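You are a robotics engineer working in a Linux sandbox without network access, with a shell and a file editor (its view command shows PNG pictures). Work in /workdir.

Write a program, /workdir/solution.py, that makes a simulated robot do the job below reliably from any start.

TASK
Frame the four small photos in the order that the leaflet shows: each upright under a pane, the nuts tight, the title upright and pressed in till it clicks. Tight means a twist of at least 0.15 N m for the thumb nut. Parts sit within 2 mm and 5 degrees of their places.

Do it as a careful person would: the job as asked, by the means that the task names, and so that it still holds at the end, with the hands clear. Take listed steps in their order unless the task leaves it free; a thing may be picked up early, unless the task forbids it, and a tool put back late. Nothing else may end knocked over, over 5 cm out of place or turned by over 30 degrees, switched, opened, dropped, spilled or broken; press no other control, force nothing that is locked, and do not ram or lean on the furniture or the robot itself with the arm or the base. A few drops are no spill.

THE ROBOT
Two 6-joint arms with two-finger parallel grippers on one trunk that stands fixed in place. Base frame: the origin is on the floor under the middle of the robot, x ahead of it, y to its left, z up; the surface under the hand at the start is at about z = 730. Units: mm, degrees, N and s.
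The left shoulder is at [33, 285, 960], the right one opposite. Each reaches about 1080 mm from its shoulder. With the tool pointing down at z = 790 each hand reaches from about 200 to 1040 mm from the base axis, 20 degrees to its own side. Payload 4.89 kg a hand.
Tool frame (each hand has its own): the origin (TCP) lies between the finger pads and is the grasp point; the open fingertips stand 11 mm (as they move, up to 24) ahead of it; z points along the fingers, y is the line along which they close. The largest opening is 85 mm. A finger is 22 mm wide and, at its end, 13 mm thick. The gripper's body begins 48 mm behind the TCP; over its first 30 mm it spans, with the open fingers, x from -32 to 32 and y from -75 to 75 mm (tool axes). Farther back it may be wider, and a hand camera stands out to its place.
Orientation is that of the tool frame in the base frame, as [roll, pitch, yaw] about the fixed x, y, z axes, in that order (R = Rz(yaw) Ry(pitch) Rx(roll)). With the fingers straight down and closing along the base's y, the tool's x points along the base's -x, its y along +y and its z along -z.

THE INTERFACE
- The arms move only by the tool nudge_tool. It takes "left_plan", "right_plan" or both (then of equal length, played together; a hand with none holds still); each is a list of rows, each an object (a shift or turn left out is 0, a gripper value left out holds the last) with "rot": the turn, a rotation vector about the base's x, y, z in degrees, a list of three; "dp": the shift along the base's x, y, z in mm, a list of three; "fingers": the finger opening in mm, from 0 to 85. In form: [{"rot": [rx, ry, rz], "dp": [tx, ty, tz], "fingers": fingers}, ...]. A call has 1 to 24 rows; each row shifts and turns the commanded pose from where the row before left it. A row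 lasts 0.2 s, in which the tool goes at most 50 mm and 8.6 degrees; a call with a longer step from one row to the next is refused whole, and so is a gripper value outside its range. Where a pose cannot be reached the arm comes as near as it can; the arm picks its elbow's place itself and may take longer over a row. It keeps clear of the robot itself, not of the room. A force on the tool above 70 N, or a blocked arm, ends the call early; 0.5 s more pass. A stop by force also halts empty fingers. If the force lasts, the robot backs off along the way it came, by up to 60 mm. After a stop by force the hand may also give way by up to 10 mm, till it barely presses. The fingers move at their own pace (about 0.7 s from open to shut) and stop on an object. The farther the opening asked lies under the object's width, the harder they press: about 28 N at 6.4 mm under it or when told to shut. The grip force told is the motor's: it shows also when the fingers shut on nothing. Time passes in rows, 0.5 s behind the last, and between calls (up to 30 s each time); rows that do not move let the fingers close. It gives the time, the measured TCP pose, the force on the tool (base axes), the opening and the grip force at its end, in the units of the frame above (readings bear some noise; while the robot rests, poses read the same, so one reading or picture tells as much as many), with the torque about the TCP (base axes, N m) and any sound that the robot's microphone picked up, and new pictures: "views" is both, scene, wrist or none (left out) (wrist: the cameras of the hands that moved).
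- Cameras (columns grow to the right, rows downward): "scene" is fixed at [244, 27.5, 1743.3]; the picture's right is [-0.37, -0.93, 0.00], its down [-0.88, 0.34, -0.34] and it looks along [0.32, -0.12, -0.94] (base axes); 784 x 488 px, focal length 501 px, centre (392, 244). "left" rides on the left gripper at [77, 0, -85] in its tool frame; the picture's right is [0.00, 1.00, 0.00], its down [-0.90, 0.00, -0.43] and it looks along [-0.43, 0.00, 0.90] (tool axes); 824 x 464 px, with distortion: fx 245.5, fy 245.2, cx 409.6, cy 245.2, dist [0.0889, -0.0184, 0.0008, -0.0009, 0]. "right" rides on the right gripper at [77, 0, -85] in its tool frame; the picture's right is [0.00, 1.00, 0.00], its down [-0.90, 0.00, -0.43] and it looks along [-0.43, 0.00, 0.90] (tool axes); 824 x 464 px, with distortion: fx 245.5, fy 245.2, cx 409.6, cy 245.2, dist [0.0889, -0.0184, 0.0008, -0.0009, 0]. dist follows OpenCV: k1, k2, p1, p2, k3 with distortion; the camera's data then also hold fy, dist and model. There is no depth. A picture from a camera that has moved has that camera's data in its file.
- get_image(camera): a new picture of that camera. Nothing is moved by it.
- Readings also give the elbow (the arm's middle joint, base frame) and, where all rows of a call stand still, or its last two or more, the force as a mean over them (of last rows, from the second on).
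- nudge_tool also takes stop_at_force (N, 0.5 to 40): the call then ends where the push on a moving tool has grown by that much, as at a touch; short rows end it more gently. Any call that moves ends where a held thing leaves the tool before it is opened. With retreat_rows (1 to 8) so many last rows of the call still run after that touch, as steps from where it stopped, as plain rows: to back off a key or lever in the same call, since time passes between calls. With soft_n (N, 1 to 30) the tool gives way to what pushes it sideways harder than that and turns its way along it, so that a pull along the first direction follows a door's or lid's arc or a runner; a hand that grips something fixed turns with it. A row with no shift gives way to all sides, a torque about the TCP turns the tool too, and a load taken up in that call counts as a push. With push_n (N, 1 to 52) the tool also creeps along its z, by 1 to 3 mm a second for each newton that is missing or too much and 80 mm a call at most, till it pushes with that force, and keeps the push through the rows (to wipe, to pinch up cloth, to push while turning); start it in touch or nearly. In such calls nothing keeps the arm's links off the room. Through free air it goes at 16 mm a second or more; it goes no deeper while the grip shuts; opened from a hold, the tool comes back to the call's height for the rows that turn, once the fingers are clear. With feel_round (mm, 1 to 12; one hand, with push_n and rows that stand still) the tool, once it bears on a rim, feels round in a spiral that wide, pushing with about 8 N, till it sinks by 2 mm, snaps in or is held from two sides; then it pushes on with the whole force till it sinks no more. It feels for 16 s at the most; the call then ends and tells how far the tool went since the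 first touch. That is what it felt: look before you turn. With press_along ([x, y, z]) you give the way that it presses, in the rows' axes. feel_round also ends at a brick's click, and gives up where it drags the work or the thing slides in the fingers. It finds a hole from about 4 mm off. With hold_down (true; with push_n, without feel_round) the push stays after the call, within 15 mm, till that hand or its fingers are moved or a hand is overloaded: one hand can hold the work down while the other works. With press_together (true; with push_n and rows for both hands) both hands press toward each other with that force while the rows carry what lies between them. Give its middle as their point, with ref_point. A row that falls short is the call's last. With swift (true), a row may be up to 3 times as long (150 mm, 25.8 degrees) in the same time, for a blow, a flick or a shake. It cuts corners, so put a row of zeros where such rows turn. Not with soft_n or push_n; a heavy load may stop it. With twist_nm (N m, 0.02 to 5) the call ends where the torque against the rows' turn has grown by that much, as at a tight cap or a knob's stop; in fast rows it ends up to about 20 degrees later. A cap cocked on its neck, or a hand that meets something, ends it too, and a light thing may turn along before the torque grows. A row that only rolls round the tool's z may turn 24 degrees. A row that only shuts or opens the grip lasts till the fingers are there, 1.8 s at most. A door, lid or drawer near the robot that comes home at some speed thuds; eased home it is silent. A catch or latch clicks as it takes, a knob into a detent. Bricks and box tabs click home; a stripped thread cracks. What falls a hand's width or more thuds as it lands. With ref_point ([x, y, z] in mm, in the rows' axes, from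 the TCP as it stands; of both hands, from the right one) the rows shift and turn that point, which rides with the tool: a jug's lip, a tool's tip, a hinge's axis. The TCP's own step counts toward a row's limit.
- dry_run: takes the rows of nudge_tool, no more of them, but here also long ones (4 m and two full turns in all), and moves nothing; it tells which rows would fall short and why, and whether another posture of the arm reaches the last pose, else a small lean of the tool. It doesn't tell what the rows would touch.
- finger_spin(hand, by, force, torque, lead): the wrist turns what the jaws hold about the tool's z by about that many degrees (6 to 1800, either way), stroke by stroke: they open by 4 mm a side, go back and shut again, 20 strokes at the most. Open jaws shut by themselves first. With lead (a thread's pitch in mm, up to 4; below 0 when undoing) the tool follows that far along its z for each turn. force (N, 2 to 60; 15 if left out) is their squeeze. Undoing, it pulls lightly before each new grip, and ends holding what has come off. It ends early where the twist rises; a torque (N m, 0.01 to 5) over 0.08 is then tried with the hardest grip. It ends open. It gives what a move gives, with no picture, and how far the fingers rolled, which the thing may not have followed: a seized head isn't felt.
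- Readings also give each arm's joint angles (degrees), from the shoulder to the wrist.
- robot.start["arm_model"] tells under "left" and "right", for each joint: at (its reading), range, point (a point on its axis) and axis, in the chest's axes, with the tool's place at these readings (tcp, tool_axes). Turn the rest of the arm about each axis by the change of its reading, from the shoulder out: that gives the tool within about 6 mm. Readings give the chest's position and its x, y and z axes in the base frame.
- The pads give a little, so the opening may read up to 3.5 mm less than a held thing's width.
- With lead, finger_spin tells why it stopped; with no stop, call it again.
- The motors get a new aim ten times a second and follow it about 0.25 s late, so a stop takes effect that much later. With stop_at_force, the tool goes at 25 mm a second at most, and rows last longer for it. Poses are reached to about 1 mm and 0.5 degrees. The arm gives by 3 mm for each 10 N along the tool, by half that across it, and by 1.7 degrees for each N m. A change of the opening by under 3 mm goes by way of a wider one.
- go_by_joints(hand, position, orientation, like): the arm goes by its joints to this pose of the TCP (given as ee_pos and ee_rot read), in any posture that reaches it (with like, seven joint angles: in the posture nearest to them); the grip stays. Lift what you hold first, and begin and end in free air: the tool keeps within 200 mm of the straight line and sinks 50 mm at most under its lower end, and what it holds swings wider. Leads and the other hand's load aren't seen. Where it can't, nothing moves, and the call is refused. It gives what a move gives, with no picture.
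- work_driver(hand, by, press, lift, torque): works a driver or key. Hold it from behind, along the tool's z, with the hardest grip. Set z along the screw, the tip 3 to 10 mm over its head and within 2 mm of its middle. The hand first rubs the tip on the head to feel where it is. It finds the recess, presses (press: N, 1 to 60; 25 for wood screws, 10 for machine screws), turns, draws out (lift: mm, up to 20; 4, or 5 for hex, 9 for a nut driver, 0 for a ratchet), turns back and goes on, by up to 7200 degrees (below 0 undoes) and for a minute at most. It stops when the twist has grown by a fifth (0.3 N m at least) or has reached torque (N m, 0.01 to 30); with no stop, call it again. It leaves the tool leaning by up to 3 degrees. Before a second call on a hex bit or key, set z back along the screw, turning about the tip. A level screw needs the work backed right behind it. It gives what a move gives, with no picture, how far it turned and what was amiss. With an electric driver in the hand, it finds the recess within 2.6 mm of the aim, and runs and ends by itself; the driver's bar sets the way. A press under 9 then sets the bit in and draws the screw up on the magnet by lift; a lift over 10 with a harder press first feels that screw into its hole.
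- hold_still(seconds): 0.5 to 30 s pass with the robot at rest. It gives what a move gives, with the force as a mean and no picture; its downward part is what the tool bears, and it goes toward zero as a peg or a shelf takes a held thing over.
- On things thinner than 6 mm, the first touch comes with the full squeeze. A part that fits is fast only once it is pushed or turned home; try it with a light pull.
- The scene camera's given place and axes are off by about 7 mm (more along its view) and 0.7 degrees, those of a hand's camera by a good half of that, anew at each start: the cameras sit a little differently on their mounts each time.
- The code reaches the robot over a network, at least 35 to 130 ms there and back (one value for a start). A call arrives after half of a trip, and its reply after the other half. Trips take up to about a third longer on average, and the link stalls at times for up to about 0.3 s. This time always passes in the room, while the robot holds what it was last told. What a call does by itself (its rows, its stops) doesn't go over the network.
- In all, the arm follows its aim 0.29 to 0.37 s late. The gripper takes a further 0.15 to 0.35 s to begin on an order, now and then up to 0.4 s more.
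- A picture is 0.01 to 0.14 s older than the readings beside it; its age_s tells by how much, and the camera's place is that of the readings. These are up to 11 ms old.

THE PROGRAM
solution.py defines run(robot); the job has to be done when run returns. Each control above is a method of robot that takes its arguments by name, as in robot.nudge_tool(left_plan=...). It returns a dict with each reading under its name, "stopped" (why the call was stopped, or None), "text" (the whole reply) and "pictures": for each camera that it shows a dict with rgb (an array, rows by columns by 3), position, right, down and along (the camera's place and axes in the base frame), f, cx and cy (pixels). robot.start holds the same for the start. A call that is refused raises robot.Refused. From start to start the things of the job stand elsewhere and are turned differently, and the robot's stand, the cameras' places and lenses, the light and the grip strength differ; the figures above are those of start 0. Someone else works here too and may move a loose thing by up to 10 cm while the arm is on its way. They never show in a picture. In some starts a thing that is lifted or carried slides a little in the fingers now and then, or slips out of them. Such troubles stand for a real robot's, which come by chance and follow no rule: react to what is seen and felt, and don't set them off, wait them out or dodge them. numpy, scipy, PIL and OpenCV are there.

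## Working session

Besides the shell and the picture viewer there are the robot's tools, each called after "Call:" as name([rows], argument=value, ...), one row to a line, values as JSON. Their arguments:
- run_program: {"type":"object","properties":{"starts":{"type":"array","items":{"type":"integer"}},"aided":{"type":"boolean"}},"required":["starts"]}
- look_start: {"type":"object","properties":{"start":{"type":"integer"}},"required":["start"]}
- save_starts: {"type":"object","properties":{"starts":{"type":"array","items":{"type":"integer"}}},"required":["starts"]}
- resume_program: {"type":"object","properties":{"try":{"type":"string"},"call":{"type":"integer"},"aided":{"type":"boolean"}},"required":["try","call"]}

Start 0 reads:
t: 0.0
left_ee_pos: [610.1, 174.3, 1003.0]
left_ee_rot: [-180.0, 0.0, 180.0]
left_wrist_force: [-0.5, -0.3, 0.8]
left_moment: [0.07, -0.03, 0.0]
left_width: 85.3
left_finger_force: 0.0
left_joint angles: [11.2, 15.8, 0.0, 92.6, 108.4, 90.0, 11.2]
left_elbow: [170.2, 391.1, 1371.0]
right_ee_pos: [592.4, -233.7, 1047.9]
right_ee_rot: [-180.0, 0.0, 180.0]
right_wrist_force: [-0.7, 0.1, -0.2]
right_moment: [0.01, 0.01, 0.02]
right_width: 85.3
right_finger_force: 0.0
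right_joint angles: [5.5, 9.0, 0.0, 94.3, 103.2, 90.0, 5.5]
right_elbow: [127.3, -403.4, 1378.8]
chest position: [-0.0, 0.3, 960.0]
chest axes: [[1.0, 0.0, 0.0], [0.0, 1.0, 0.0], [0.0, 0.0, 1.0]]
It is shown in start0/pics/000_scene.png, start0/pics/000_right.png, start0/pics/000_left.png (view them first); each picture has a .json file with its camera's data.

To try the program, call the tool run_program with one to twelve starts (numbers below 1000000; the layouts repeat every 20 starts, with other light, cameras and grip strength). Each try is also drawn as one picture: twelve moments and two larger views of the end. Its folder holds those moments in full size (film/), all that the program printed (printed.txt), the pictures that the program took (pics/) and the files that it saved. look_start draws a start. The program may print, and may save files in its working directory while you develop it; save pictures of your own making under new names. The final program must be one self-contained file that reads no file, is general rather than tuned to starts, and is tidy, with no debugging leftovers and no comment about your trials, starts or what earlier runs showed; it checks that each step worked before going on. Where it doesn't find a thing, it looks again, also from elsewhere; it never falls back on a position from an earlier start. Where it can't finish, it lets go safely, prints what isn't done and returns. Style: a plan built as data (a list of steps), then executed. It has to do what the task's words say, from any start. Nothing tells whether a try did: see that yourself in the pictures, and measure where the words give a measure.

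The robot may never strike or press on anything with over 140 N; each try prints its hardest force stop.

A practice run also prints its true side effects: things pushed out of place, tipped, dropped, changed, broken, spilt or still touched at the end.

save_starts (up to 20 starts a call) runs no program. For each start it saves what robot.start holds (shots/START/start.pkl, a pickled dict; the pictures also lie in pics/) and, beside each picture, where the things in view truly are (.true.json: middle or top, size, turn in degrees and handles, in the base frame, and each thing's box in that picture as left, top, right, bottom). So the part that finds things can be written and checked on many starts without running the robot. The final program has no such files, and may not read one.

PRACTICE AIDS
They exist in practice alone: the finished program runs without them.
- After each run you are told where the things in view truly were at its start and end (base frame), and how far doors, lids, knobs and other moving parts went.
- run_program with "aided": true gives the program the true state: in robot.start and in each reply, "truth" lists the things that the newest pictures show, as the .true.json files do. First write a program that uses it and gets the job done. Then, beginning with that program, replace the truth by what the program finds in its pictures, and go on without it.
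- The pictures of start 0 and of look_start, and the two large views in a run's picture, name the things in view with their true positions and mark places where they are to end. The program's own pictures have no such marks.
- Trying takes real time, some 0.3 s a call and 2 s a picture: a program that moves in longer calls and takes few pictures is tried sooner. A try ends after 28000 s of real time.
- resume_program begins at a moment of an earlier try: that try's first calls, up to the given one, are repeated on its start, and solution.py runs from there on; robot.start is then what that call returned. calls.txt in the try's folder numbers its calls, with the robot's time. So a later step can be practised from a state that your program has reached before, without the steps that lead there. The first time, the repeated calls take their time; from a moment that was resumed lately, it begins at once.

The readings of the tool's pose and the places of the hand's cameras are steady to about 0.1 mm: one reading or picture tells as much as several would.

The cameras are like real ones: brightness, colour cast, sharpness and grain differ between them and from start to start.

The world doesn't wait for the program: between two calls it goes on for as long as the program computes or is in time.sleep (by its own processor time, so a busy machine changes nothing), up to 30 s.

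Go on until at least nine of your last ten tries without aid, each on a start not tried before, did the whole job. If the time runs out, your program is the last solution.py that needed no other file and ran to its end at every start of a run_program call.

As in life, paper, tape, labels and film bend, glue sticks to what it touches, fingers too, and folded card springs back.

```bash
cd /workdir; ls -laR . | head -50; for f in start0/pics/*.json; do echo $f; cat $f; echo; done; nproc; free -g
```

```text
.:
total 16
drwxr-xr-x  4 agent agent 4096 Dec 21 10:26 .
drwxr-xr-x 22 root  root  4096 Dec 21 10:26 ..
drwxr-xr-x  2 agent agent 4096 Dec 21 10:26 pics
drwxr-xr-x  3 agent agent 4096 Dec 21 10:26 start0

./pics:
total 8
drwxr-xr-x 2 agent agent 4096 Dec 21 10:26 .
drwxr-xr-x 4 agent agent 4096 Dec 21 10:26 ..

./start0:
total 12
drwxr-xr-x 3 agent agent 4096 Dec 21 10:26 .
drwxr-xr-x 4 agent agent 4096 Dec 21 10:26 ..
drwxr-xr-x 2 agent agent 4096 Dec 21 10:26 pics

./start0/pics:
total 1548
drwxr-xr-x 2 agent agent   4096 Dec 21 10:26 .
drwxr-xr-x 3 agent agent   4096 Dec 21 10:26 ..
-rw-r--r-- 1 agent agent    273 Jan  1  1970 000_left.json
-rw-r--r-- 1 agent agent 498287 Jan  1  1970 000_left.png
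-rw-r--r-- 1 agent agent    273 Jan  1  1970 000_right.json
-rw-r--r-- 1 agent agent 472184 Jan  1  1970 000_right.png
-rw-r--r-- 1 agent agent    195 Jan  1  1970 000_scene.json
-rw-r--r-- 1 agent agent 588940 Jan  1  1970 000_scene.png
start0/pics/000_left.json
{"position": [532.8, 174.9, 1087.5], "right": [-0.001, 1.0, -0.0019], "down": [0.9023, 0.0018, 0.4312], "along": [0.4312, -0.0012, -0.9023], "f": 245.5, "cx": 409.6, "cy": 245.2, "fy": 245.2, "dist": [0.0889, -0.0184, 0.0008, -0.0009, 0], "model": "radial", "age_s": 0.032}
start0/pics/000_right.json
{"position": [515.1, -232.9, 1131.7], "right": [-0.0006, 1.0, -0.0017], "down": [0.9024, 0.0013, 0.431], "along": [0.431, -0.0012, -0.9024], "f": 245.5, "cx": 409.6, "cy": 245.2, "fy": 245.2, "dist": [0.0889, -0.0184, 0.0008, -0.0009, 0], "model": "radial", "age_s": 0.027}
start0/pics/000_scene.json
{"position": [244.0, 27.5, 1743.3], "right": [-0.3653, -0.9309, 0.0], "down": [-0.8759, 0.3438, -0.3385], "along": [0.3151, -0.1237, -0.941], "f": 501.0, "cx": 392.0, "cy": 244.0, "age_s": 0.048}
2
               total        used        free      shared  buff/cache   available
Mem:               3           0           3           0           0           3
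Swap:              0           0           0
```

View /workdir/start0/pics/000_scene.png

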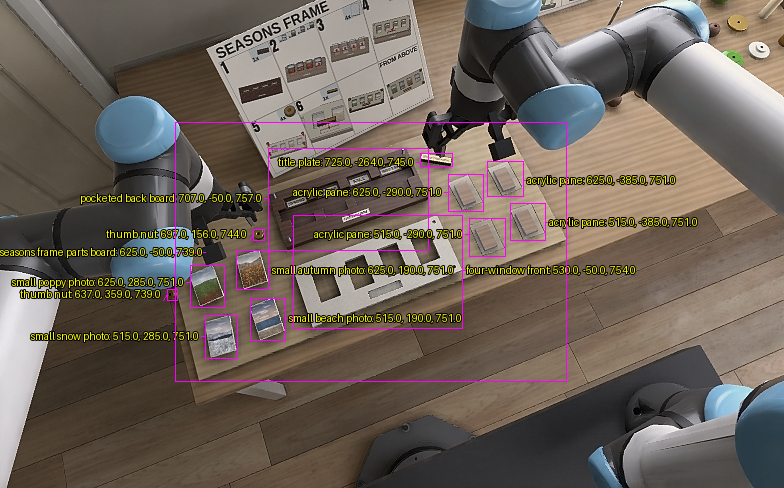

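View /workdir/start0/pics/000_left.png

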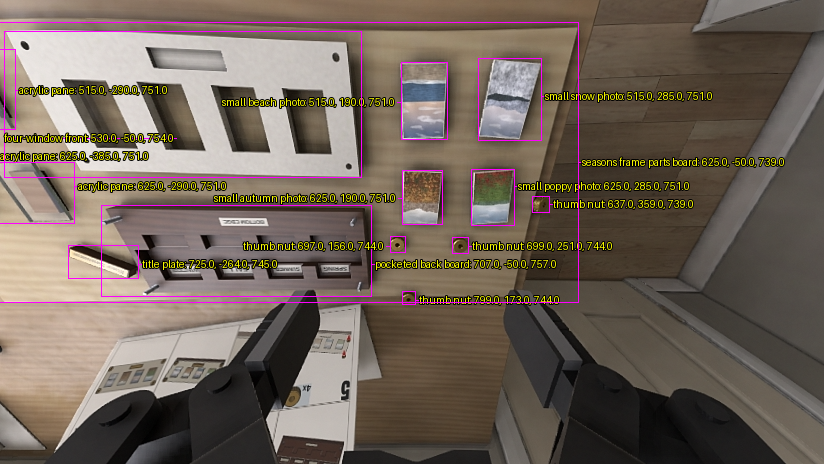

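View /workdir/start0/pics/000_right.png

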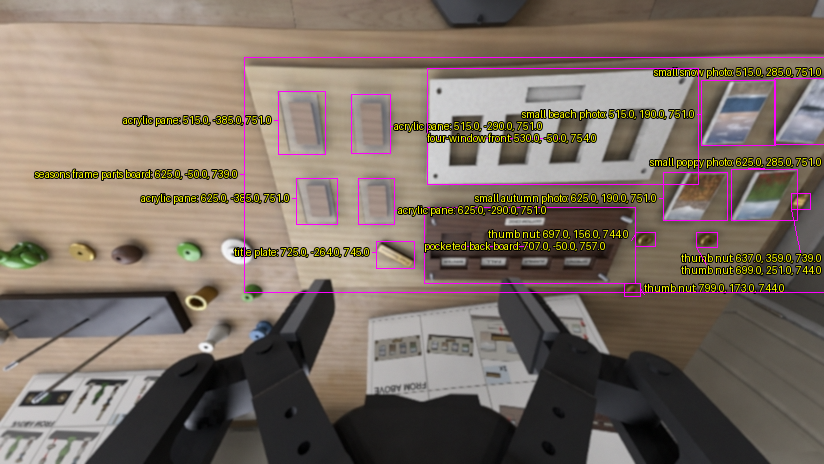

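Call:
save_starts(starts=[0,1,2,3,4,5,6,7,8,9,10,11,12,13,14,15,16,17,18,19])

```text
shots/0: start.pkl, pics/000_scene.true.json, pics/000_right.true.json, pics/000_left.true.json
shots/1: start.pkl, pics/000_scene.true.json, pics/000_right.true.json, pics/000_left.true.json
shots/2: start.pkl, pics/000_scene.true.json, pics/000_right.true.json, pics/000_left.true.json
shots/3: start.pkl, pics/000_scene.true.json, pics/000_right.true.json, pics/000_left.true.json
shots/4: start.pkl, pics/000_scene.true.json, pics/000_right.true.json, pics/000_left.true.json
shots/5: start.pkl, pics/000_scene.true.json, pics/000_right.true.json, pics/000_left.true.json
shots/6: start.pkl, pics/000_scene.true.json, pics/000_right.true.json, pics/000_left.true.json
shots/7: start.pkl, pics/000_scene.true.json, pics/000_right.true.json, pics/000_left.true.json
shots/8: start.pkl, pics/000_scene.true.json, pics/000_right.true.json, pics/000_left.true.json
shots/9: start.pkl, pics/000_scene.true.json, pics/000_right.true.json, pics/000_left.true.json
shots/10: start.pkl, pics/000_scene.true.json, pics/000_right.true.json, pics/000_left.true.json
shots/11: start.pkl, pics/000_scene.true.json, pics/000_right.true.json, pics/000_left.true.json
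shots/12: start.pkl, pics/000_scene.true.json, pics/000_right.true.json, pics/000_left.true.json
shots/13: start.pkl, pics/000_scene.true.json, pics/000_right.true.json, pics/000_left.true.json
shots/14: start.pkl, pics/000_scene.true.json, pics/000_right.true.json, pics/000_left.true.json
shots/15: start.pkl, pics/000_scene.true.json, pics/000_right.true.json, pics/000_left.true.json
shots/16: start.pkl, pics/000_scene.true.json, pics/000_right.true.json, pics/000_left.true.json
shots/17: start.pkl, pics/000_scene.true.json, pics/000_right.true.json, pics/000_left.true.json
shots/18: start.pkl, pics/000_scene.true.json, pics/000_right.true.json, pics/000_left.true.json
shots/19: start.pkl, pics/000_scene.true.json, pics/000_right.true.json, pics/000_left.true.json
```

```bash
cd /workdir; ls -R shots/0; cat shots/0/pics/000_scene.true.json; echo; python3 -c "
import pickle
s=pickle.load(open('shots/0/start.pkl','rb'))
for k,v in s.items():
    if k=='pictures':
        for c,p in v.items(): print(c,{a:(b if a!='rgb' else b.shape) for a,b in p.items()})
    else: print(k,':',v)
"; python3 -c "import cv2,scipy,numpy,sys;print(cv2.__version__,scipy.__version__,numpy.__version__,sys.version)"; pip list 2>/dev/null
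```

```text
shots/0:
pics
start.pkl

shots/0/pics:
000_left.json
000_left.png
000_left.true.json
000_right.json
000_right.png
000_right.true.json
000_scene.json
000_scene.png
000_scene.true.json
{"time_s": 0.0, "things": [{"name": "pocketed back board", "centre": [707.0, -50.0, 757.0], "size": [320.0, 130.0, 37.0], "yaw": -90.0, "tilt": 0, "foot_top_z": [739.0, 776.0], "box": [268, 148, 428, 250]}, {"name": "small poppy photo", "centre": [625.0, 285.0, 751.0], "size": [50.0, 72.0, 4.0], "yaw": -86.0, "tilt": 0, "foot_top_z": [749.0, 753.0], "box": [190, 265, 224, 307]}, {"name": "acrylic pane", "centre": [515.0, -385.0, 751.0], "size": [50.0, 72.0, 4.0], "yaw": -93.0, "tilt": 0, "foot_top_z": [749.0, 753.0], "box": [510, 203, 545, 240]}, {"name": "small beach photo", "centre": [515.0, 190.0, 751.0], "size": [50.0, 72.0, 4.0], "yaw": -89.0, "tilt": 0, "foot_top_z": [749.0, 753.0], "box": [250, 298, 285, 340]}, {"name": "acrylic pane", "centre": [515.0, -290.0, 751.0], "size": [50.0, 72.0, 4.0], "yaw": -91.0, "tilt": 0, "foot_top_z": [749.0, 753.0], "box": [469, 218, 505, 256]}, {"name": "small autumn photo", "centre": [625.0, 190.0, 751.0], "size": [50.0, 72.0, 4.0], "yaw": -92.0, "tilt": 0, "foot_top_z": [749.0, 753.0], "box": [236, 250, 268, 289]}, {"name": "acrylic pane", "centre": [625.0, -385.0, 751.0], "size": [50.0, 72.0, 4.0], "yaw": -89.0, "tilt": 0, "foot_top_z": [749.0, 753.0], "box": [487, 161, 523, 196]}, {"name": "small snow photo", "centre": [515.0, 285.0, 751.0], "size": [50.0, 72.0, 4.0], "yaw": -95.0, "tilt": 0, "foot_top_z": [749.0, 753.0], "box": [205, 315, 237, 358]}, {"name": "acrylic pane", "centre": [625.0, -290.0, 751.0], "size": [50.0, 72.0, 4.0], "yaw": -87.0, "tilt": 0, "foot_top_z": [749.0, 753.0], "box": [448, 174, 483, 211]}, {"name": "four-window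 front", "centre": [530.0, -50.0, 754.0], "size": [320.0, 130.0, 10.0], "yaw": -90.0, "tilt": 0, "foot_top_z": [749.0, 759.0], "box": [293, 215, 462, 328]}, {"name": "thumb nut", "centre": [697.0, 156.0, 744.0], "size": [22.0, 22.0, 10.0], "yaw": -71.0, "tilt": 0, "foot_top_z": [739.0, 749.0], "box": [253, 229, 264, 240]}, {"name": "thumb nut", "centre": [637.0, 359.0, 739.0], "size": [22.0, 22.0, 10.0], "yaw": -11.0, "tilt": 32, "foot_top_z": [728.0, 751.0], "box": [167, 289, 177, 300]}, {"name": "thumb nut", "centre": [799.0, 173.0, 744.0], "size": [22.0, 22.0, 10.0], "yaw": 41.0, "tilt": 0, "foot_top_z": [739.0, 749.0]}, {"name": "thumb nut", "centre": [699.0, 251.0, 744.0], "size": [22.0, 22.0, 10.0], "yaw": 45.0, "tilt": 0, "foot_top_z": [739.0, 749.0]}, {"name": "title plate", "centre": [725.0, -264.0, 745.0], "size": [70.0, 16.0, 12.0], "yaw": -122.0, "tilt": 0, "foot_top_z": [739.0, 751.0], "box": [420, 153, 452, 166]}, {"name": "seasons frame parts board", "centre": [625.0, -50.0, 739.0], "size": [800.0, 350.0, 19.0], "yaw": -90.0, "tilt": 0, "foot_top_z": [730.0, 749.0], "box": [175, 122, 566, 381]}]}
stopped : None
text : t: 0.0
left_ee_pos: [610.1, 174.3, 1003.0]
left_ee_rot: [-180.0, 0.0, 180.0]
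left_wrist_force: [-0.5, -0.3, 0.8]
left_moment: [0.07, -0.03, 0.0]
left_width: 85.3
left_finger_force: 0.0
left_joint angles: [11.2, 15.8, 0.0, 92.6, 108.4, 90.0, 11.2]
left_elbow: [170.2, 391.1, 1371.0]
right_ee_pos: [592.4, -233.7, 1047.9]
right_ee_rot: [-180.0, 0.0, 180.0]
right_wrist_force: [-0.7, 0.1, -0.2]
right_moment: [0.01, 0.01, 0.02]
right_width: 85.3
right_finger_force: 0.0
right_joint angles: [5.5, 9.0, 0.0, 94.3, 103.2, 90.0, 5.5]
right_elbow: [127.3, -403.4, 1378.8]
chest position: [-0.0, 0.3, 960.0]
chest axes: [[1.0, 0.0, 0.0], [0.0, 1.0, 0.0], [0.0, 0.0, 1.0]]
t : 0.0
left_ee_pos : [610.1, 174.3, 1003.0]
left_ee_rot : [-180.0, 0.0, 180.0]
left_wrist_force : [-0.5, -0.3, 0.8]
left_moment : [0.07, -0.03, 0.0]
left_width : 85.3
left_finger_force : 0.0
left_joint angles : [11.2, 15.8, 0.0, 92.6, 108.4, 90.0, 11.2]
left_elbow : [170.2, 391.1, 1371.0]
right_ee_pos : [592.4, -233.7, 1047.9]
right_ee_rot : [-180.0, 0.0, 180.0]
right_wrist_force : [-0.7, 0.1, -0.2]
right_moment : [0.01, 0.01, 0.02]
right_width : 85.3
right_finger_force : 0.0
right_joint angles : [5.5, 9.0, 0.0, 94.3, 103.2, 90.0, 5.5]
right_elbow : [127.3, -403.4, 1378.8]
chest position : [-0.0, 0.3, 960.0]
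chest axes : [[1.0, 0.0, 0.0], [0.0, 1.0, 0.0], [0.0, 0.0, 1.0]]
scene {'position': array([ 244. ,   27.5, 1743.3]), 'right': array([-0.3653, -0.9309,  0.    ]), 'down': array([-0.8759,  0.3438, -0.3385]), 'along': array([ 0.3151, -0.1237, -0.941 ]), 'f': 501.0, 'cx': 392.0, 'cy': 244.0, 'age_s': 0.048, 'rgb': (488, 784, 3)}
right {'position': array([ 515.1, -232.9, 1131.7]), 'right': array([-6.0e-04,  1.0e+00, -1.7e-03]), 'down': array([0.9024, 0.0013, 0.431 ]), 'along': array([ 0.431 , -0.0012, -0.9024]), 'f': 245.5, 'cx': 409.6, 'cy': 245.2, 'fy': 245.2, 'dist': array([ 0.0889, -0.0184,  0.0008, -0.0009,  0.    ]), 'model': 'radial', 'age_s': 0.027, 'rgb': (464, 824, 3)}
left {'position': array([ 532.8,  174.9, 1087.5]), 'right': array([-0.001 ,  1.    , -0.0019]), 'down': array([0.9023, 0.0018, 0.4312]), 'along': array([ 0.4312, -0.0012, -0.9023]), 'f': 245.5, 'cx': 409.6, 'cy': 245.2, 'fy': 245.2, 'dist': array([ 0.0889, -0.0184,  0.0008, -0.0009,  0.    ]), 'model': 'radial', 'age_s': 0.032, 'rgb': (464, 824, 3)}
arm_model : {'left': {'at': [11.22, 15.79, 0.0, 92.64, 108.43, 90.0, 11.22], 'range': [[-170.0, 170.0], [-95.0, 112.0], [0.0, 0.0], [2.0, 164.0], [-66.0, 273.0], [-170.0, 170.0], [-175.0, 175.0]], 'point': [[60.0, 420.0, 0.0], [33.1, 284.6, 0.0], [33.1, 284.6, 0.0], [172.0, 390.6, 409.0], [536.8, 318.3, 285.1], [512.1, 193.7, 285.1], [610.2, 174.2, 185.1]], 'axis': [[0.0, 0.0, -1.0], [0.1946, 0.9809, 0.0], [0.0, 0.0, 0.0], [0.1946, 0.9809, 0.0], [-0.1946, -0.9809, 0.0], [0.9809, -0.1946, 0.0], [0.0, 0.0001, 1.0]], 'slides': [False, False, False, False, False, False, False], 'tcp': [610.2, 174.2, 43.0], 'tool_axes': [[-1.0, 0.0, 0.0], [0.0, 1.0, -0.0001], [0.0, -0.0001, -1.0]]}, 'right': {'at': [5.54, 8.98, 0.0, 94.25, 103.24, 90.0, 5.54], 'range': [[-170.0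, 170.0], [-95.0, 112.0], [0.0, 0.0], [2.0, 164.0], [-66.0, 273.0], [-170.0, 170.0], [-175.0, 175.0]], 'point': [[60.0, -420.0, 0.0], [46.7, -282.6, 0.0], [46.7, -282.6, 0.0], [125.4, -406.6, 419.8], [505.2, -369.8, 330.1], [492.9, -243.4, 330.1], [592.5, -233.7, 230.1]], 'axis': [[0.0, 0.0, 1.0], [-0.0965, 0.9953, 0.0], [0.0, 0.0, 0.0], [-0.0965, 0.9953, 0.0], [0.0965, -0.9953, 0.0], [-0.9953, -0.0965, 0.0], [0.0, 0.0001, -1.0]], 'slides': [False, False, False, False, False, False, False], 'tcp': [592.5, -233.7, 88.0], 'tool_axes': [[-1.0, 0.0, 0.0], [0.0, 1.0, 0.0001], [0.0, 0.0001, -1.0]]}}
4.12.0 1.16.1 2.3.5 3.13.15 (main, Aug  5 2026, 12:25:43) [GCC 15.3.0]
```

```bash
cd /workdir; python3 -c "
import json,pickle
for i in range(20):
    s=pickle.load(open(f'shots/{i}/start.pkl','rb'))
    T={}
    for c in ['scene','left','right']:
        for t in json.load(open(f'shots/{i}/pics/000_{c}.true.json'))['things']:
            T[(t['name'],tuple(t['centre']))]=t
    print('START',i,s['left_ee_pos'],s['left_ee_rot'],s['right_ee_pos'],s['right_ee_rot'],s['chest position'], s['pictures']['scene']['position'], s['pictures']['scene']['f'], s['pictures']['left']['f'])
    for k in sorted(T):
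        t=T[k]; print('   ',t['name'],t['centre'],t['size'],t['yaw'],t['tilt'],t['foot_top_z'],{a:b for a,b in t.items() if a not in ('name','centre','size','yaw','tilt','foot_top_z','box')})
" > /tmp/all.txt; head -110 /tmp/all.txt; grep START /tmp/all.txt
```

```text
START 0 [610.1, 174.3, 1003.0] [-180.0, 0.0, 180.0] [592.4, -233.7, 1047.9] [-180.0, 0.0, 180.0] [-0.0, 0.3, 960.0] [ 244.    27.5 1743.3] 501.0 245.5
    acrylic pane [515.0, -385.0, 751.0] [50.0, 72.0, 4.0] -93.0 0 [749.0, 753.0] {}
    acrylic pane [515.0, -290.0, 751.0] [50.0, 72.0, 4.0] -91.0 0 [749.0, 753.0] {}
    acrylic pane [625.0, -385.0, 751.0] [50.0, 72.0, 4.0] -89.0 0 [749.0, 753.0] {}
    acrylic pane [625.0, -290.0, 751.0] [50.0, 72.0, 4.0] -87.0 0 [749.0, 753.0] {}
    four-window front [530.0, -50.0, 754.0] [320.0, 130.0, 10.0] -90.0 0 [749.0, 759.0] {}
    pocketed back board [707.0, -50.0, 757.0] [320.0, 130.0, 37.0] -90.0 0 [739.0, 776.0] {}
    seasons frame parts board [625.0, -50.0, 739.0] [800.0, 350.0, 19.0] -90.0 0 [730.0, 749.0] {}
    small autumn photo [625.0, 190.0, 751.0] [50.0, 72.0, 4.0] -92.0 0 [749.0, 753.0] {}
    small beach photo [515.0, 190.0, 751.0] [50.0, 72.0, 4.0] -89.0 0 [749.0, 753.0] {}
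    small poppy photo [625.0, 285.0, 751.0] [50.0, 72.0, 4.0] -86.0 0 [749.0, 753.0] {}
    small snow photo [515.0, 285.0, 751.0] [50.0, 72.0, 4.0] -95.0 0 [749.0, 753.0] {}
    thumb nut [637.0, 359.0, 739.0] [22.0, 22.0, 10.0] -11.0 32 [728.0, 751.0] {}
    thumb nut [697.0, 156.0, 744.0] [22.0, 22.0, 10.0] -71.0 0 [739.0, 749.0] {}
    thumb nut [699.0, 251.0, 744.0] [22.0, 22.0, 10.0] 45.0 0 [739.0, 749.0] {}
    thumb nut [799.0, 173.0, 744.0] [22.0, 22.0, 10.0] 41.0 0 [739.0, 749.0] {}
    title plate [725.0, -264.0, 745.0] [70.0, 16.0, 12.0] -122.0 0 [739.0, 751.0] {}
START 1 [530.0, 298.0, 1071.1] [-180.0, 0.0, -180.0] [552.5, -94.6, 1003.0] [180.0, 0.0, 180.0] [0.1, 0.0, 960.1] [ 177.5  -74.9 2114.2] 670.4 245.5
    acrylic pane [508.0, -290.0, 751.0] [50.0, 72.0, 4.0] -94.0 0 [749.0, 753.0] {}
    acrylic pane [509.0, -195.0, 751.0] [50.0, 72.0, 4.0] -92.0 0 [749.0, 753.0] {}
    acrylic pane [618.0, -292.0, 751.0] [50.0, 72.0, 4.0] -90.0 0 [749.0, 753.0] {}
    acrylic pane [619.0, -197.0, 751.0] [50.0, 72.0, 4.0] -88.0 0 [749.0, 753.0] {}
    four-window front [527.0, 44.0, 754.0] [320.0, 130.0, 10.0] -91.0 0 [749.0, 759.0] {}
    pocketed back board [704.0, 42.0, 757.0] [320.0, 130.0, 37.0] -91.0 0 [739.0, 776.0] {}
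    seasons frame parts board [622.0, 43.0, 739.0] [800.0, 350.0, 19.0] -91.0 0 [730.0, 749.0] {}
    small autumn photo [625.0, 283.0, 751.0] [50.0, 72.0, 4.0] -93.0 0 [749.0, 753.0] {}
    small beach photo [515.0, 284.0, 751.0] [50.0, 72.0, 4.0] -90.0 0 [749.0, 753.0] {}
    small poppy photo [626.0, 378.0, 751.0] [50.0, 72.0, 4.0] -87.0 0 [749.0, 753.0] {}
    small snow photo [516.0, 379.0, 751.0] [50.0, 72.0, 4.0] -96.0 0 [749.0, 753.0] {}
    thumb nut [722.0, 316.0, 744.0] [22.0, 22.0, 10.0] -30.0 0 [739.0, 749.0] {}
    thumb nut [770.0, 422.0, 744.0] [22.0, 22.0, 10.0] -154.0 0 [739.0, 749.0] {}
    thumb nut [788.0, 243.0, 744.0] [22.0, 22.0, 10.0] 167.0 0 [739.0, 749.0] {}
    thumb nut [806.0, 323.0, 740.0] [22.0, 22.0, 10.0] 47.0 43 [726.0, 755.0] {}
    title plate [795.0, -269.0, 745.0] [70.0, 16.0, 12.0] -50.0 19 [730.0, 760.0] {}
START 2 [542.6, 306.5, 1068.6] [180.0, 0.0, 180.0] [539.3, -153.4, 1002.4] [-180.0, 0.0, -180.0] [-0.0, 0.2, 960.0] [ 426.7 -293.3 2051.7] 670.4 245.5
    acrylic pane [615.0, -235.0, 751.0] [50.0, 72.0, 4.0] -93.0 0 [749.0, 753.0] {}
    acrylic pane [615.0, -140.0, 751.0] [50.0, 72.0, 4.0] -91.0 0 [749.0, 753.0] {}
    acrylic pane [725.0, -235.0, 751.0] [50.0, 72.0, 4.0] -89.0 0 [749.0, 753.0] {}
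    acrylic pane [725.0, -140.0, 751.0] [50.0, 72.0, 4.0] -87.0 0 [749.0, 753.0] {}
    four-window front [630.0, 100.0, 754.0] [320.0, 130.0, 10.0] -90.0 0 [749.0, 759.0] {}
    pocketed back board [807.0, 100.0, 757.0] [320.0, 130.0, 37.0] -90.0 0 [739.0, 776.0] {}
    seasons frame parts board [725.0, 100.0, 739.0] [800.0, 350.0, 19.0] -90.0 0 [730.0, 749.0] {}
    small autumn photo [725.0, 340.0, 751.0] [50.0, 72.0, 4.0] -92.0 0 [749.0, 753.0] {}
    small beach photo [615.0, 340.0, 751.0] [50.0, 72.0, 4.0] -89.0 0 [749.0, 753.0] {}
    small poppy photo [725.0, 435.0, 751.0] [50.0, 72.0, 4.0] -86.0 0 [749.0, 753.0] {}
    small snow photo [615.0, 435.0, 751.0] [50.0, 72.0, 4.0] -95.0 0 [749.0, 753.0] {}
    thumb nut [544.0, 426.0, 740.0] [22.0, 22.0, 10.0] 137.0 40 [727.0, 754.0] {}
    thumb nut [562.0, 494.0, 744.0] [22.0, 22.0, 10.0] -58.0 0 [739.0, 749.0] {}
    thumb nut [795.0, 508.0, 740.0] [22.0, 22.0, 10.0] -154.0 33 [727.0, 752.0] {}
    thumb nut [821.0, 365.0, 744.0] [22.0, 22.0, 10.0] -66.0 0 [739.0, 749.0] {}
    title plate [884.0, -132.0, 745.0] [70.0, 16.0, 12.0] 130.0 0 [739.0, 751.0] {}
START 3 [684.8, 393.4, 1068.8] [-180.0, 0.0, -180.0] [540.4, -149.1, 1011.9] [-180.0, 0.0, 180.0] [0.2, 0.0, 960.0] [ 158.4 -571.7 1952.3] 670.4 245.5
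    acrylic pane [549.0, -234.0, 751.0] [50.0, 72.0, 4.0] -91.0 0 [749.0, 753.0] {}
    acrylic pane [550.0, -329.0, 751.0] [50.0, 72.0, 4.0] -93.0 0 [749.0, 753.0] {}
    acrylic pane [659.0, -234.0, 751.0] [50.0, 72.0, 4.0] -87.0 0 [749.0, 753.0] {}
    acrylic pane [660.0, -329.0, 751.0] [50.0, 72.0, 4.0] -89.0 0 [749.0, 753.0] {}
    four-window front [563.0, 6.0, 754.0] [320.0, 130.0, 10.0] -90.0 0 [749.0, 759.0] {}
    pocketed back board [769.0, -9.0, 757.0] [320.0, 130.0, 37.0] -88.0 0 [739.0, 776.0] {}
    seasons frame parts board [658.0, 6.0, 739.0] [800.0, 350.0, 19.0] -90.0 0 [730.0, 749.0] {}
    small autumn photo [657.0, 246.0, 751.0] [50.0, 72.0, 4.0] -92.0 0 [749.0, 753.0] {}
    small beach photo [547.0, 246.0, 751.0] [50.0, 72.0, 4.0] -89.0 0 [749.0, 753.0] {}
    small poppy photo [657.0, 341.0, 751.0] [50.0, 72.0, 4.0] -86.0 0 [749.0, 753.0] {}
    small snow photo [547.0, 341.0, 751.0] [50.0, 72.0, 4.0] -95.0 0 [749.0, 753.0] {}
    thumb nut [532.0, 404.0, 744.0] [22.0, 22.0, 10.0] 125.0 0 [739.0, 749.0] {}
    thumb nut [637.0, 413.0, 740.0] [22.0, 22.0, 10.0] -135.0 36 [727.0, 753.0] {}
    thumb nut [746.0, 284.0, 744.0] [22.0, 22.0, 10.0] -103.0 0 [739.0, 749.0] {}
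    thumb nut [770.0, 215.0, 744.0] [22.0, 22.0, 10.0] -40.0 0 [739.0, 749.0] {}
    title plate [748.0, -349.0, 745.0] [70.0, 16.0, 12.0] 71.0 0 [739.0, 751.0] {}
START 4 [641.0, 380.4, 1063.3] [180.0, 0.0, -180.0] [614.7, -155.8, 1079.0] [180.0, 0.0, -180.0] [0.1, -0.0, 960.1] [ 335.4  100.9 1802.8] 498.1 245.5
    acrylic pane [515.0, -335.0, 751.0] [50.0, 72.0, 4.0] -93.0 0 [749.0, 753.0] {}
    acrylic pane [515.0, -240.0, 751.0] [50.0, 72.0, 4.0] -91.0 0 [749.0, 753.0] {}
    acrylic pane [625.0, -335.0, 751.0] [50.0, 72.0, 4.0] -89.0 0 [749.0, 753.0] {}
    acrylic pane [625.0, -240.0, 751.0] [50.0, 72.0, 4.0] -87.0 0 [749.0, 753.0] {}
    four-window front [530.0, 0.0, 754.0] [320.0, 130.0, 10.0] -90.0 0 [749.0, 759.0] {}
    pocketed back board [707.0, 0.0, 757.0] [320.0, 130.0, 37.0] -90.0 0 [739.0, 776.0] {}
    seasons frame parts board [625.0, 0.0, 739.0] [800.0, 350.0, 19.0] -90.0 0 [730.0, 749.0] {}
    small autumn photo [625.0, 240.0, 751.0] [50.0, 72.0, 4.0] -92.0 0 [749.0, 753.0] {}
    small beach photo [515.0, 240.0, 751.0] [50.0, 72.0, 4.0] -89.0 0 [749.0, 753.0] {}
    small poppy photo [625.0, 335.0, 751.0] [50.0, 72.0, 4.0] -86.0 0 [749.0, 753.0] {}
    small snow photo [515.0, 335.0, 751.0] [50.0, 72.0, 4.0] -95.0 0 [749.0, 753.0] {}
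    thumb nut [724.0, 405.0, 741.0] [22.0, 22.0, 10.0] -8.0 53 [728.0, 754.0] {}
    thumb nut [768.0, 206.0, 744.0] [22.0, 22.0, 10.0] -178.0 0 [739.0, 749.0] {}
    thumb nut [801.0, 408.0, 740.0] [22.0, 22.0, 10.0] -56.0 33 [727.0, 752.0] {}
    thumb nut [877.0, 281.0, 735.0] [22.0, 22.0, 10.0] 91.0 0 [730.0, 740.0] {}
    title plate [774.0, -338.0, 745.0] [70.0, 16.0, 12.0] -99.0 0 [739.0, 751.0] {}
START 5 [544.3, 288.5, 1041.7] [-180.0, 0.0, -180.0] [608.0, -172.5, 1022.7] [-180.0, 0.0, -179.9] [-0.0, -0.2, 959.9] [ 566.6 -298.1 1792.9] 563.4 245.5
    acrylic pane [665.0, -335.0, 751.0] [50.0, 72.0, 4.0] -93.0 0 [749.0, 753.0] {}
    acrylic pane [665.0, -240.0, 751.0] [50.0, 72.0, 4.0] -91.0 0 [749.0, 753.0] {}
    acrylic pane [775.0, -335.0, 751.0] [50.0, 72.0, 4.0] -89.0 0 [749.0, 753.0] {}
    acrylic pane [775.0, -240.0, 751.0] [50.0, 72.0, 4.0] -87.0 0 [749.0, 753.0] {}
    four-window front [680.0, 0.0, 754.0] [320.0, 130.0, 10.0] -90.0 0 [749.0, 759.0] {}
    pocketed back board [893.0, -94.0, 757.0] [320.0, 130.0, 37.0] 90.0 0 [739.0, 776.0] {}
    seasons frame parts board [775.0, 0.0, 739.0] [800.0, 350.0, 19.0] -90.0 0 [730.0, 749.0] {}
    small autumn photo [775.0, 240.0, 751.0] [50.0, 72.0, 4.0] -92.0 0 [749.0, 753.0] {}
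    small beach photo [665.0, 240.0, 751.0] [50.0, 72.0, 4.0] -89.0 0 [749.0, 753.0] {}
    small poppy photo [775.0, 335.0, 751.0] [50.0, 72.0, 4.0] -86.0 0 [749.0, 753.0] {}
    small snow photo [665.0, 335.0, 751.0] [50.0, 72.0, 4.0] -95.0 0 [749.0, 753.0] {}
    thumb nut [846.0, 97.0, 744.0] [22.0, 22.0, 10.0] 138.0 0 [739.0, 749.0] {}
    thumb nut [875.0, 410.0, 739.0] [22.0, 22.0, 10.0] -7.0 29 [729.0, 750.0] {}
    thumb nut [921.0, 408.0, 740.0] [22.0, 22.0, 10.0] -3.0 34 [729.0, 750.0] {}
    thumb nut [974.0, 250.0, 735.0] [22.0, 22.0, 10.0] 163.0 0 [730.0, 740.0] {}
    title plate [913.0, -359.0, 745.0] [70.0, 16.0, 12.0] 153.0 0 [739.0, 751.0] {}
START 6 [635.4, 408.1, 1021.0] [-180.0, 0.0, 180.0] [612.9, -152.4, 1007.1] [-180.0, 0.0, -180.0] [-0.1, 0.1, 960.1] [ 232.6   54.7 1749.1] 600.2 245.5
    acrylic pane [493.0, -237.0, 751.0] [50.0, 72.0, 4.0] -94.0 0 [749.0, 753.0] {}
    acrylic pane [495.0, -142.0, 751.0] [50.0, 72.0, 4.0] -92.0 0 [749.0, 753.0] {}
    acrylic pane [603.0, -238.0, 751.0] [50.0, 72.0, 4.0] -90.0 0 [749.0, 753.0] {}
    acrylic pane [605.0, -143.0, 751.0] [50.0, 72.0, 4.0] -88.0 0 [749.0, 753.0] {}
    four-window front [514.0, 98.0, 754.0] [320.0, 130.0, 10.0] -91.0 0 [749.0, 759.0] {}
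    pocketed back board [691.0, 95.0, 757.0] [320.0, 130.0, 37.0] -91.0 0 [739.0, 776.0] {}
    seasons frame parts board [609.0, 97.0, 739.0] [800.0, 350.0, 19.0] -91.0 0 [730.0, 749.0] {}
START 0 [610.1, 174.3, 1003.0] [-180.0, 0.0, 180.0] [592.4, -233.7, 1047.9] [-180.0, 0.0, 180.0] [-0.0, 0.3, 960.0] [ 244.    27.5 1743.3] 501.0 245.5
START 1 [530.0, 298.0, 1071.1] [-180.0, 0.0, -180.0] [552.5, -94.6, 1003.0] [180.0, 0.0, 180.0] [0.1, 0.0, 960.1] [ 177.5  -74.9 2114.2] 670.4 245.5
START 2 [542.6, 306.5, 1068.6] [180.0, 0.0, 180.0] [539.3, -153.4, 1002.4] [-180.0, 0.0, -180.0] [-0.0, 0.2, 960.0] [ 426.7 -293.3 2051.7] 670.4 245.5
START 3 [684.8, 393.4, 1068.8] [-180.0, 0.0, -180.0] [540.4, -149.1, 1011.9] [-180.0, 0.0, 180.0] [0.2, 0.0, 960.0] [ 158.4 -571.7 1952.3] 670.4 245.5
START 4 [641.0, 380.4, 1063.3] [180.0, 0.0, -180.0] [614.7, -155.8, 1079.0] [180.0, 0.0, -180.0] [0.1, -0.0, 960.1] [ 335.4  100.9 1802.8] 498.1 245.5
START 5 [544.3, 288.5, 1041.7] [-180.0, 0.0, -180.0] [608.0, -172.5, 1022.7] [-180.0, 0.0, -179.9] [-0.0, -0.2, 959.9] [ 566.6 -298.1 1792.9] 563.4 245.5
START 6 [635.4, 408.1, 1021.0] [-180.0, 0.0, 180.0] [612.9, -152.4, 1007.1] [-180.0, 0.0, -180.0] [-0.1, 0.1, 960.1] [ 232.6   54.7 1749.1] 600.2 245.5
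START 7 [573.3, 316.6, 1007.2] [180.0, 0.0, -180.0] [549.6, -111.1, 1080.7] [179.9, 0.1, -180.0] [0.1, 0.0, 959.9] [ 478.6 -146.6 1787.3] 550.6 245.5
START 8 [514.5, 222.5, 1002.8] [180.0, 0.0, 180.0] [678.5, -152.0, 1004.3] [-180.0, 0.0, -179.9] [0.1, 0.1, 960.1] [ 509.8  106.6 1782.6] 590.0 245.5
START 9 [518.6, 212.7, 1080.2] [180.0, 0.0, 180.0] [572.1, -330.2, 1068.4] [-180.0, 0.0, 180.0] [-0.0, -0.1, 960.2] [ 534.5  437.3 1665.9] 495.3 245.5
START 10 [555.2, 218.0, 1013.1] [180.0, 0.0, 180.0] [586.7, -239.6, 1004.9] [180.0, 0.0, 180.0] [0.1, -0.1, 960.0] [ 507.7  212.8 1745.6] 470.3 245.5
START 11 [638.5, 298.7, 1051.9] [180.0, 0.0, -180.0] [524.5, -197.6, 981.3] [-180.0, 0.0, -180.0] [-0.1, 0.0, 960.1] [ 297.6 -283.2 2052.5] 670.4 245.5
START 12 [533.5, 278.2, 1023.9] [-180.0, 0.0, -180.0] [618.2, -156.0, 1022.6] [-180.0, 0.0, 180.0] [0.2, 0.1, 960.0] [ 230.5  -38.2 2111. ] 670.4 245.5
START 13 [636.9, 382.8, 1033.6] [-180.0, 0.0, 180.0] [587.9, -285.5, 1011.4] [180.0, 0.0, 180.0] [0.1, 0.1, 960.1] [ 291.1  188.8 2091.6] 660.9 245.5
START 14 [682.1, 309.9, 1021.1] [180.0, 0.0, 180.0] [537.3, -159.7, 1027.1] [-180.0, 0.0, 180.0] [0.1, 0.0, 959.9] [ 376.7  880.5 1058.7] 637.7 245.5
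START 15 [686.3, 335.5, 1000.0] [-180.0, 0.0, -180.0] [526.2, -193.3, 1035.1] [180.0, 0.0, 180.0] [-0.2, -0.1, 960.0] [ 470.4 -145.9 1792.4] 534.4 245.5
START 16 [674.3, 335.0, 1012.6] [180.0, 0.0, -180.0] [683.0, -229.0, 1039.8] [-180.0, 0.0, 180.0] [-0.1, -0.0, 960.0] [ 306.7  -52.4 1765.4] 551.3 245.5
START 17 [524.9, 196.5, 1017.6] [-180.0, 0.0, 180.0] [566.1, -229.0, 1053.8] [180.0, 0.0, 180.0] [-0.0, -0.1, 959.8] [ 406.6 -246.4 1783.8] 631.0 245.5
START 18 [610.4, 216.6, 1055.4] [-180.0, 0.0, -180.0] [548.0, -248.9, 980.7] [-180.0, 0.0, 180.0] [-0.1, -0.0, 960.1] [ 486.7 -131.3 1760.1] 594.2 245.5
START 19 [527.6, 189.6, 979.5] [180.0, 0.0, 180.0] [657.7, -435.8, 999.3] [180.0, 0.0, 180.0] [0.0, -0.0, 959.9] [ 463.3    7.1 1778.2] 524.3 245.5
```

```bash
cd /workdir; python3 -c "
import cv2,numpy as np
for k in range(0,20,6):
    ims=[cv2.imread(f'shots/{i}/pics/000_scene.png') for i in range(k,min(k+6,20))]
    while len(ims)<6: ims.append(np.zeros_like(ims[0]))
    cv2.imwrite(f'/tmp/m{k}.png',np.vstack([np.hstack(ims[j:j+2]) for j in (0,2,4)]))
"
```

```text
(no output)
```

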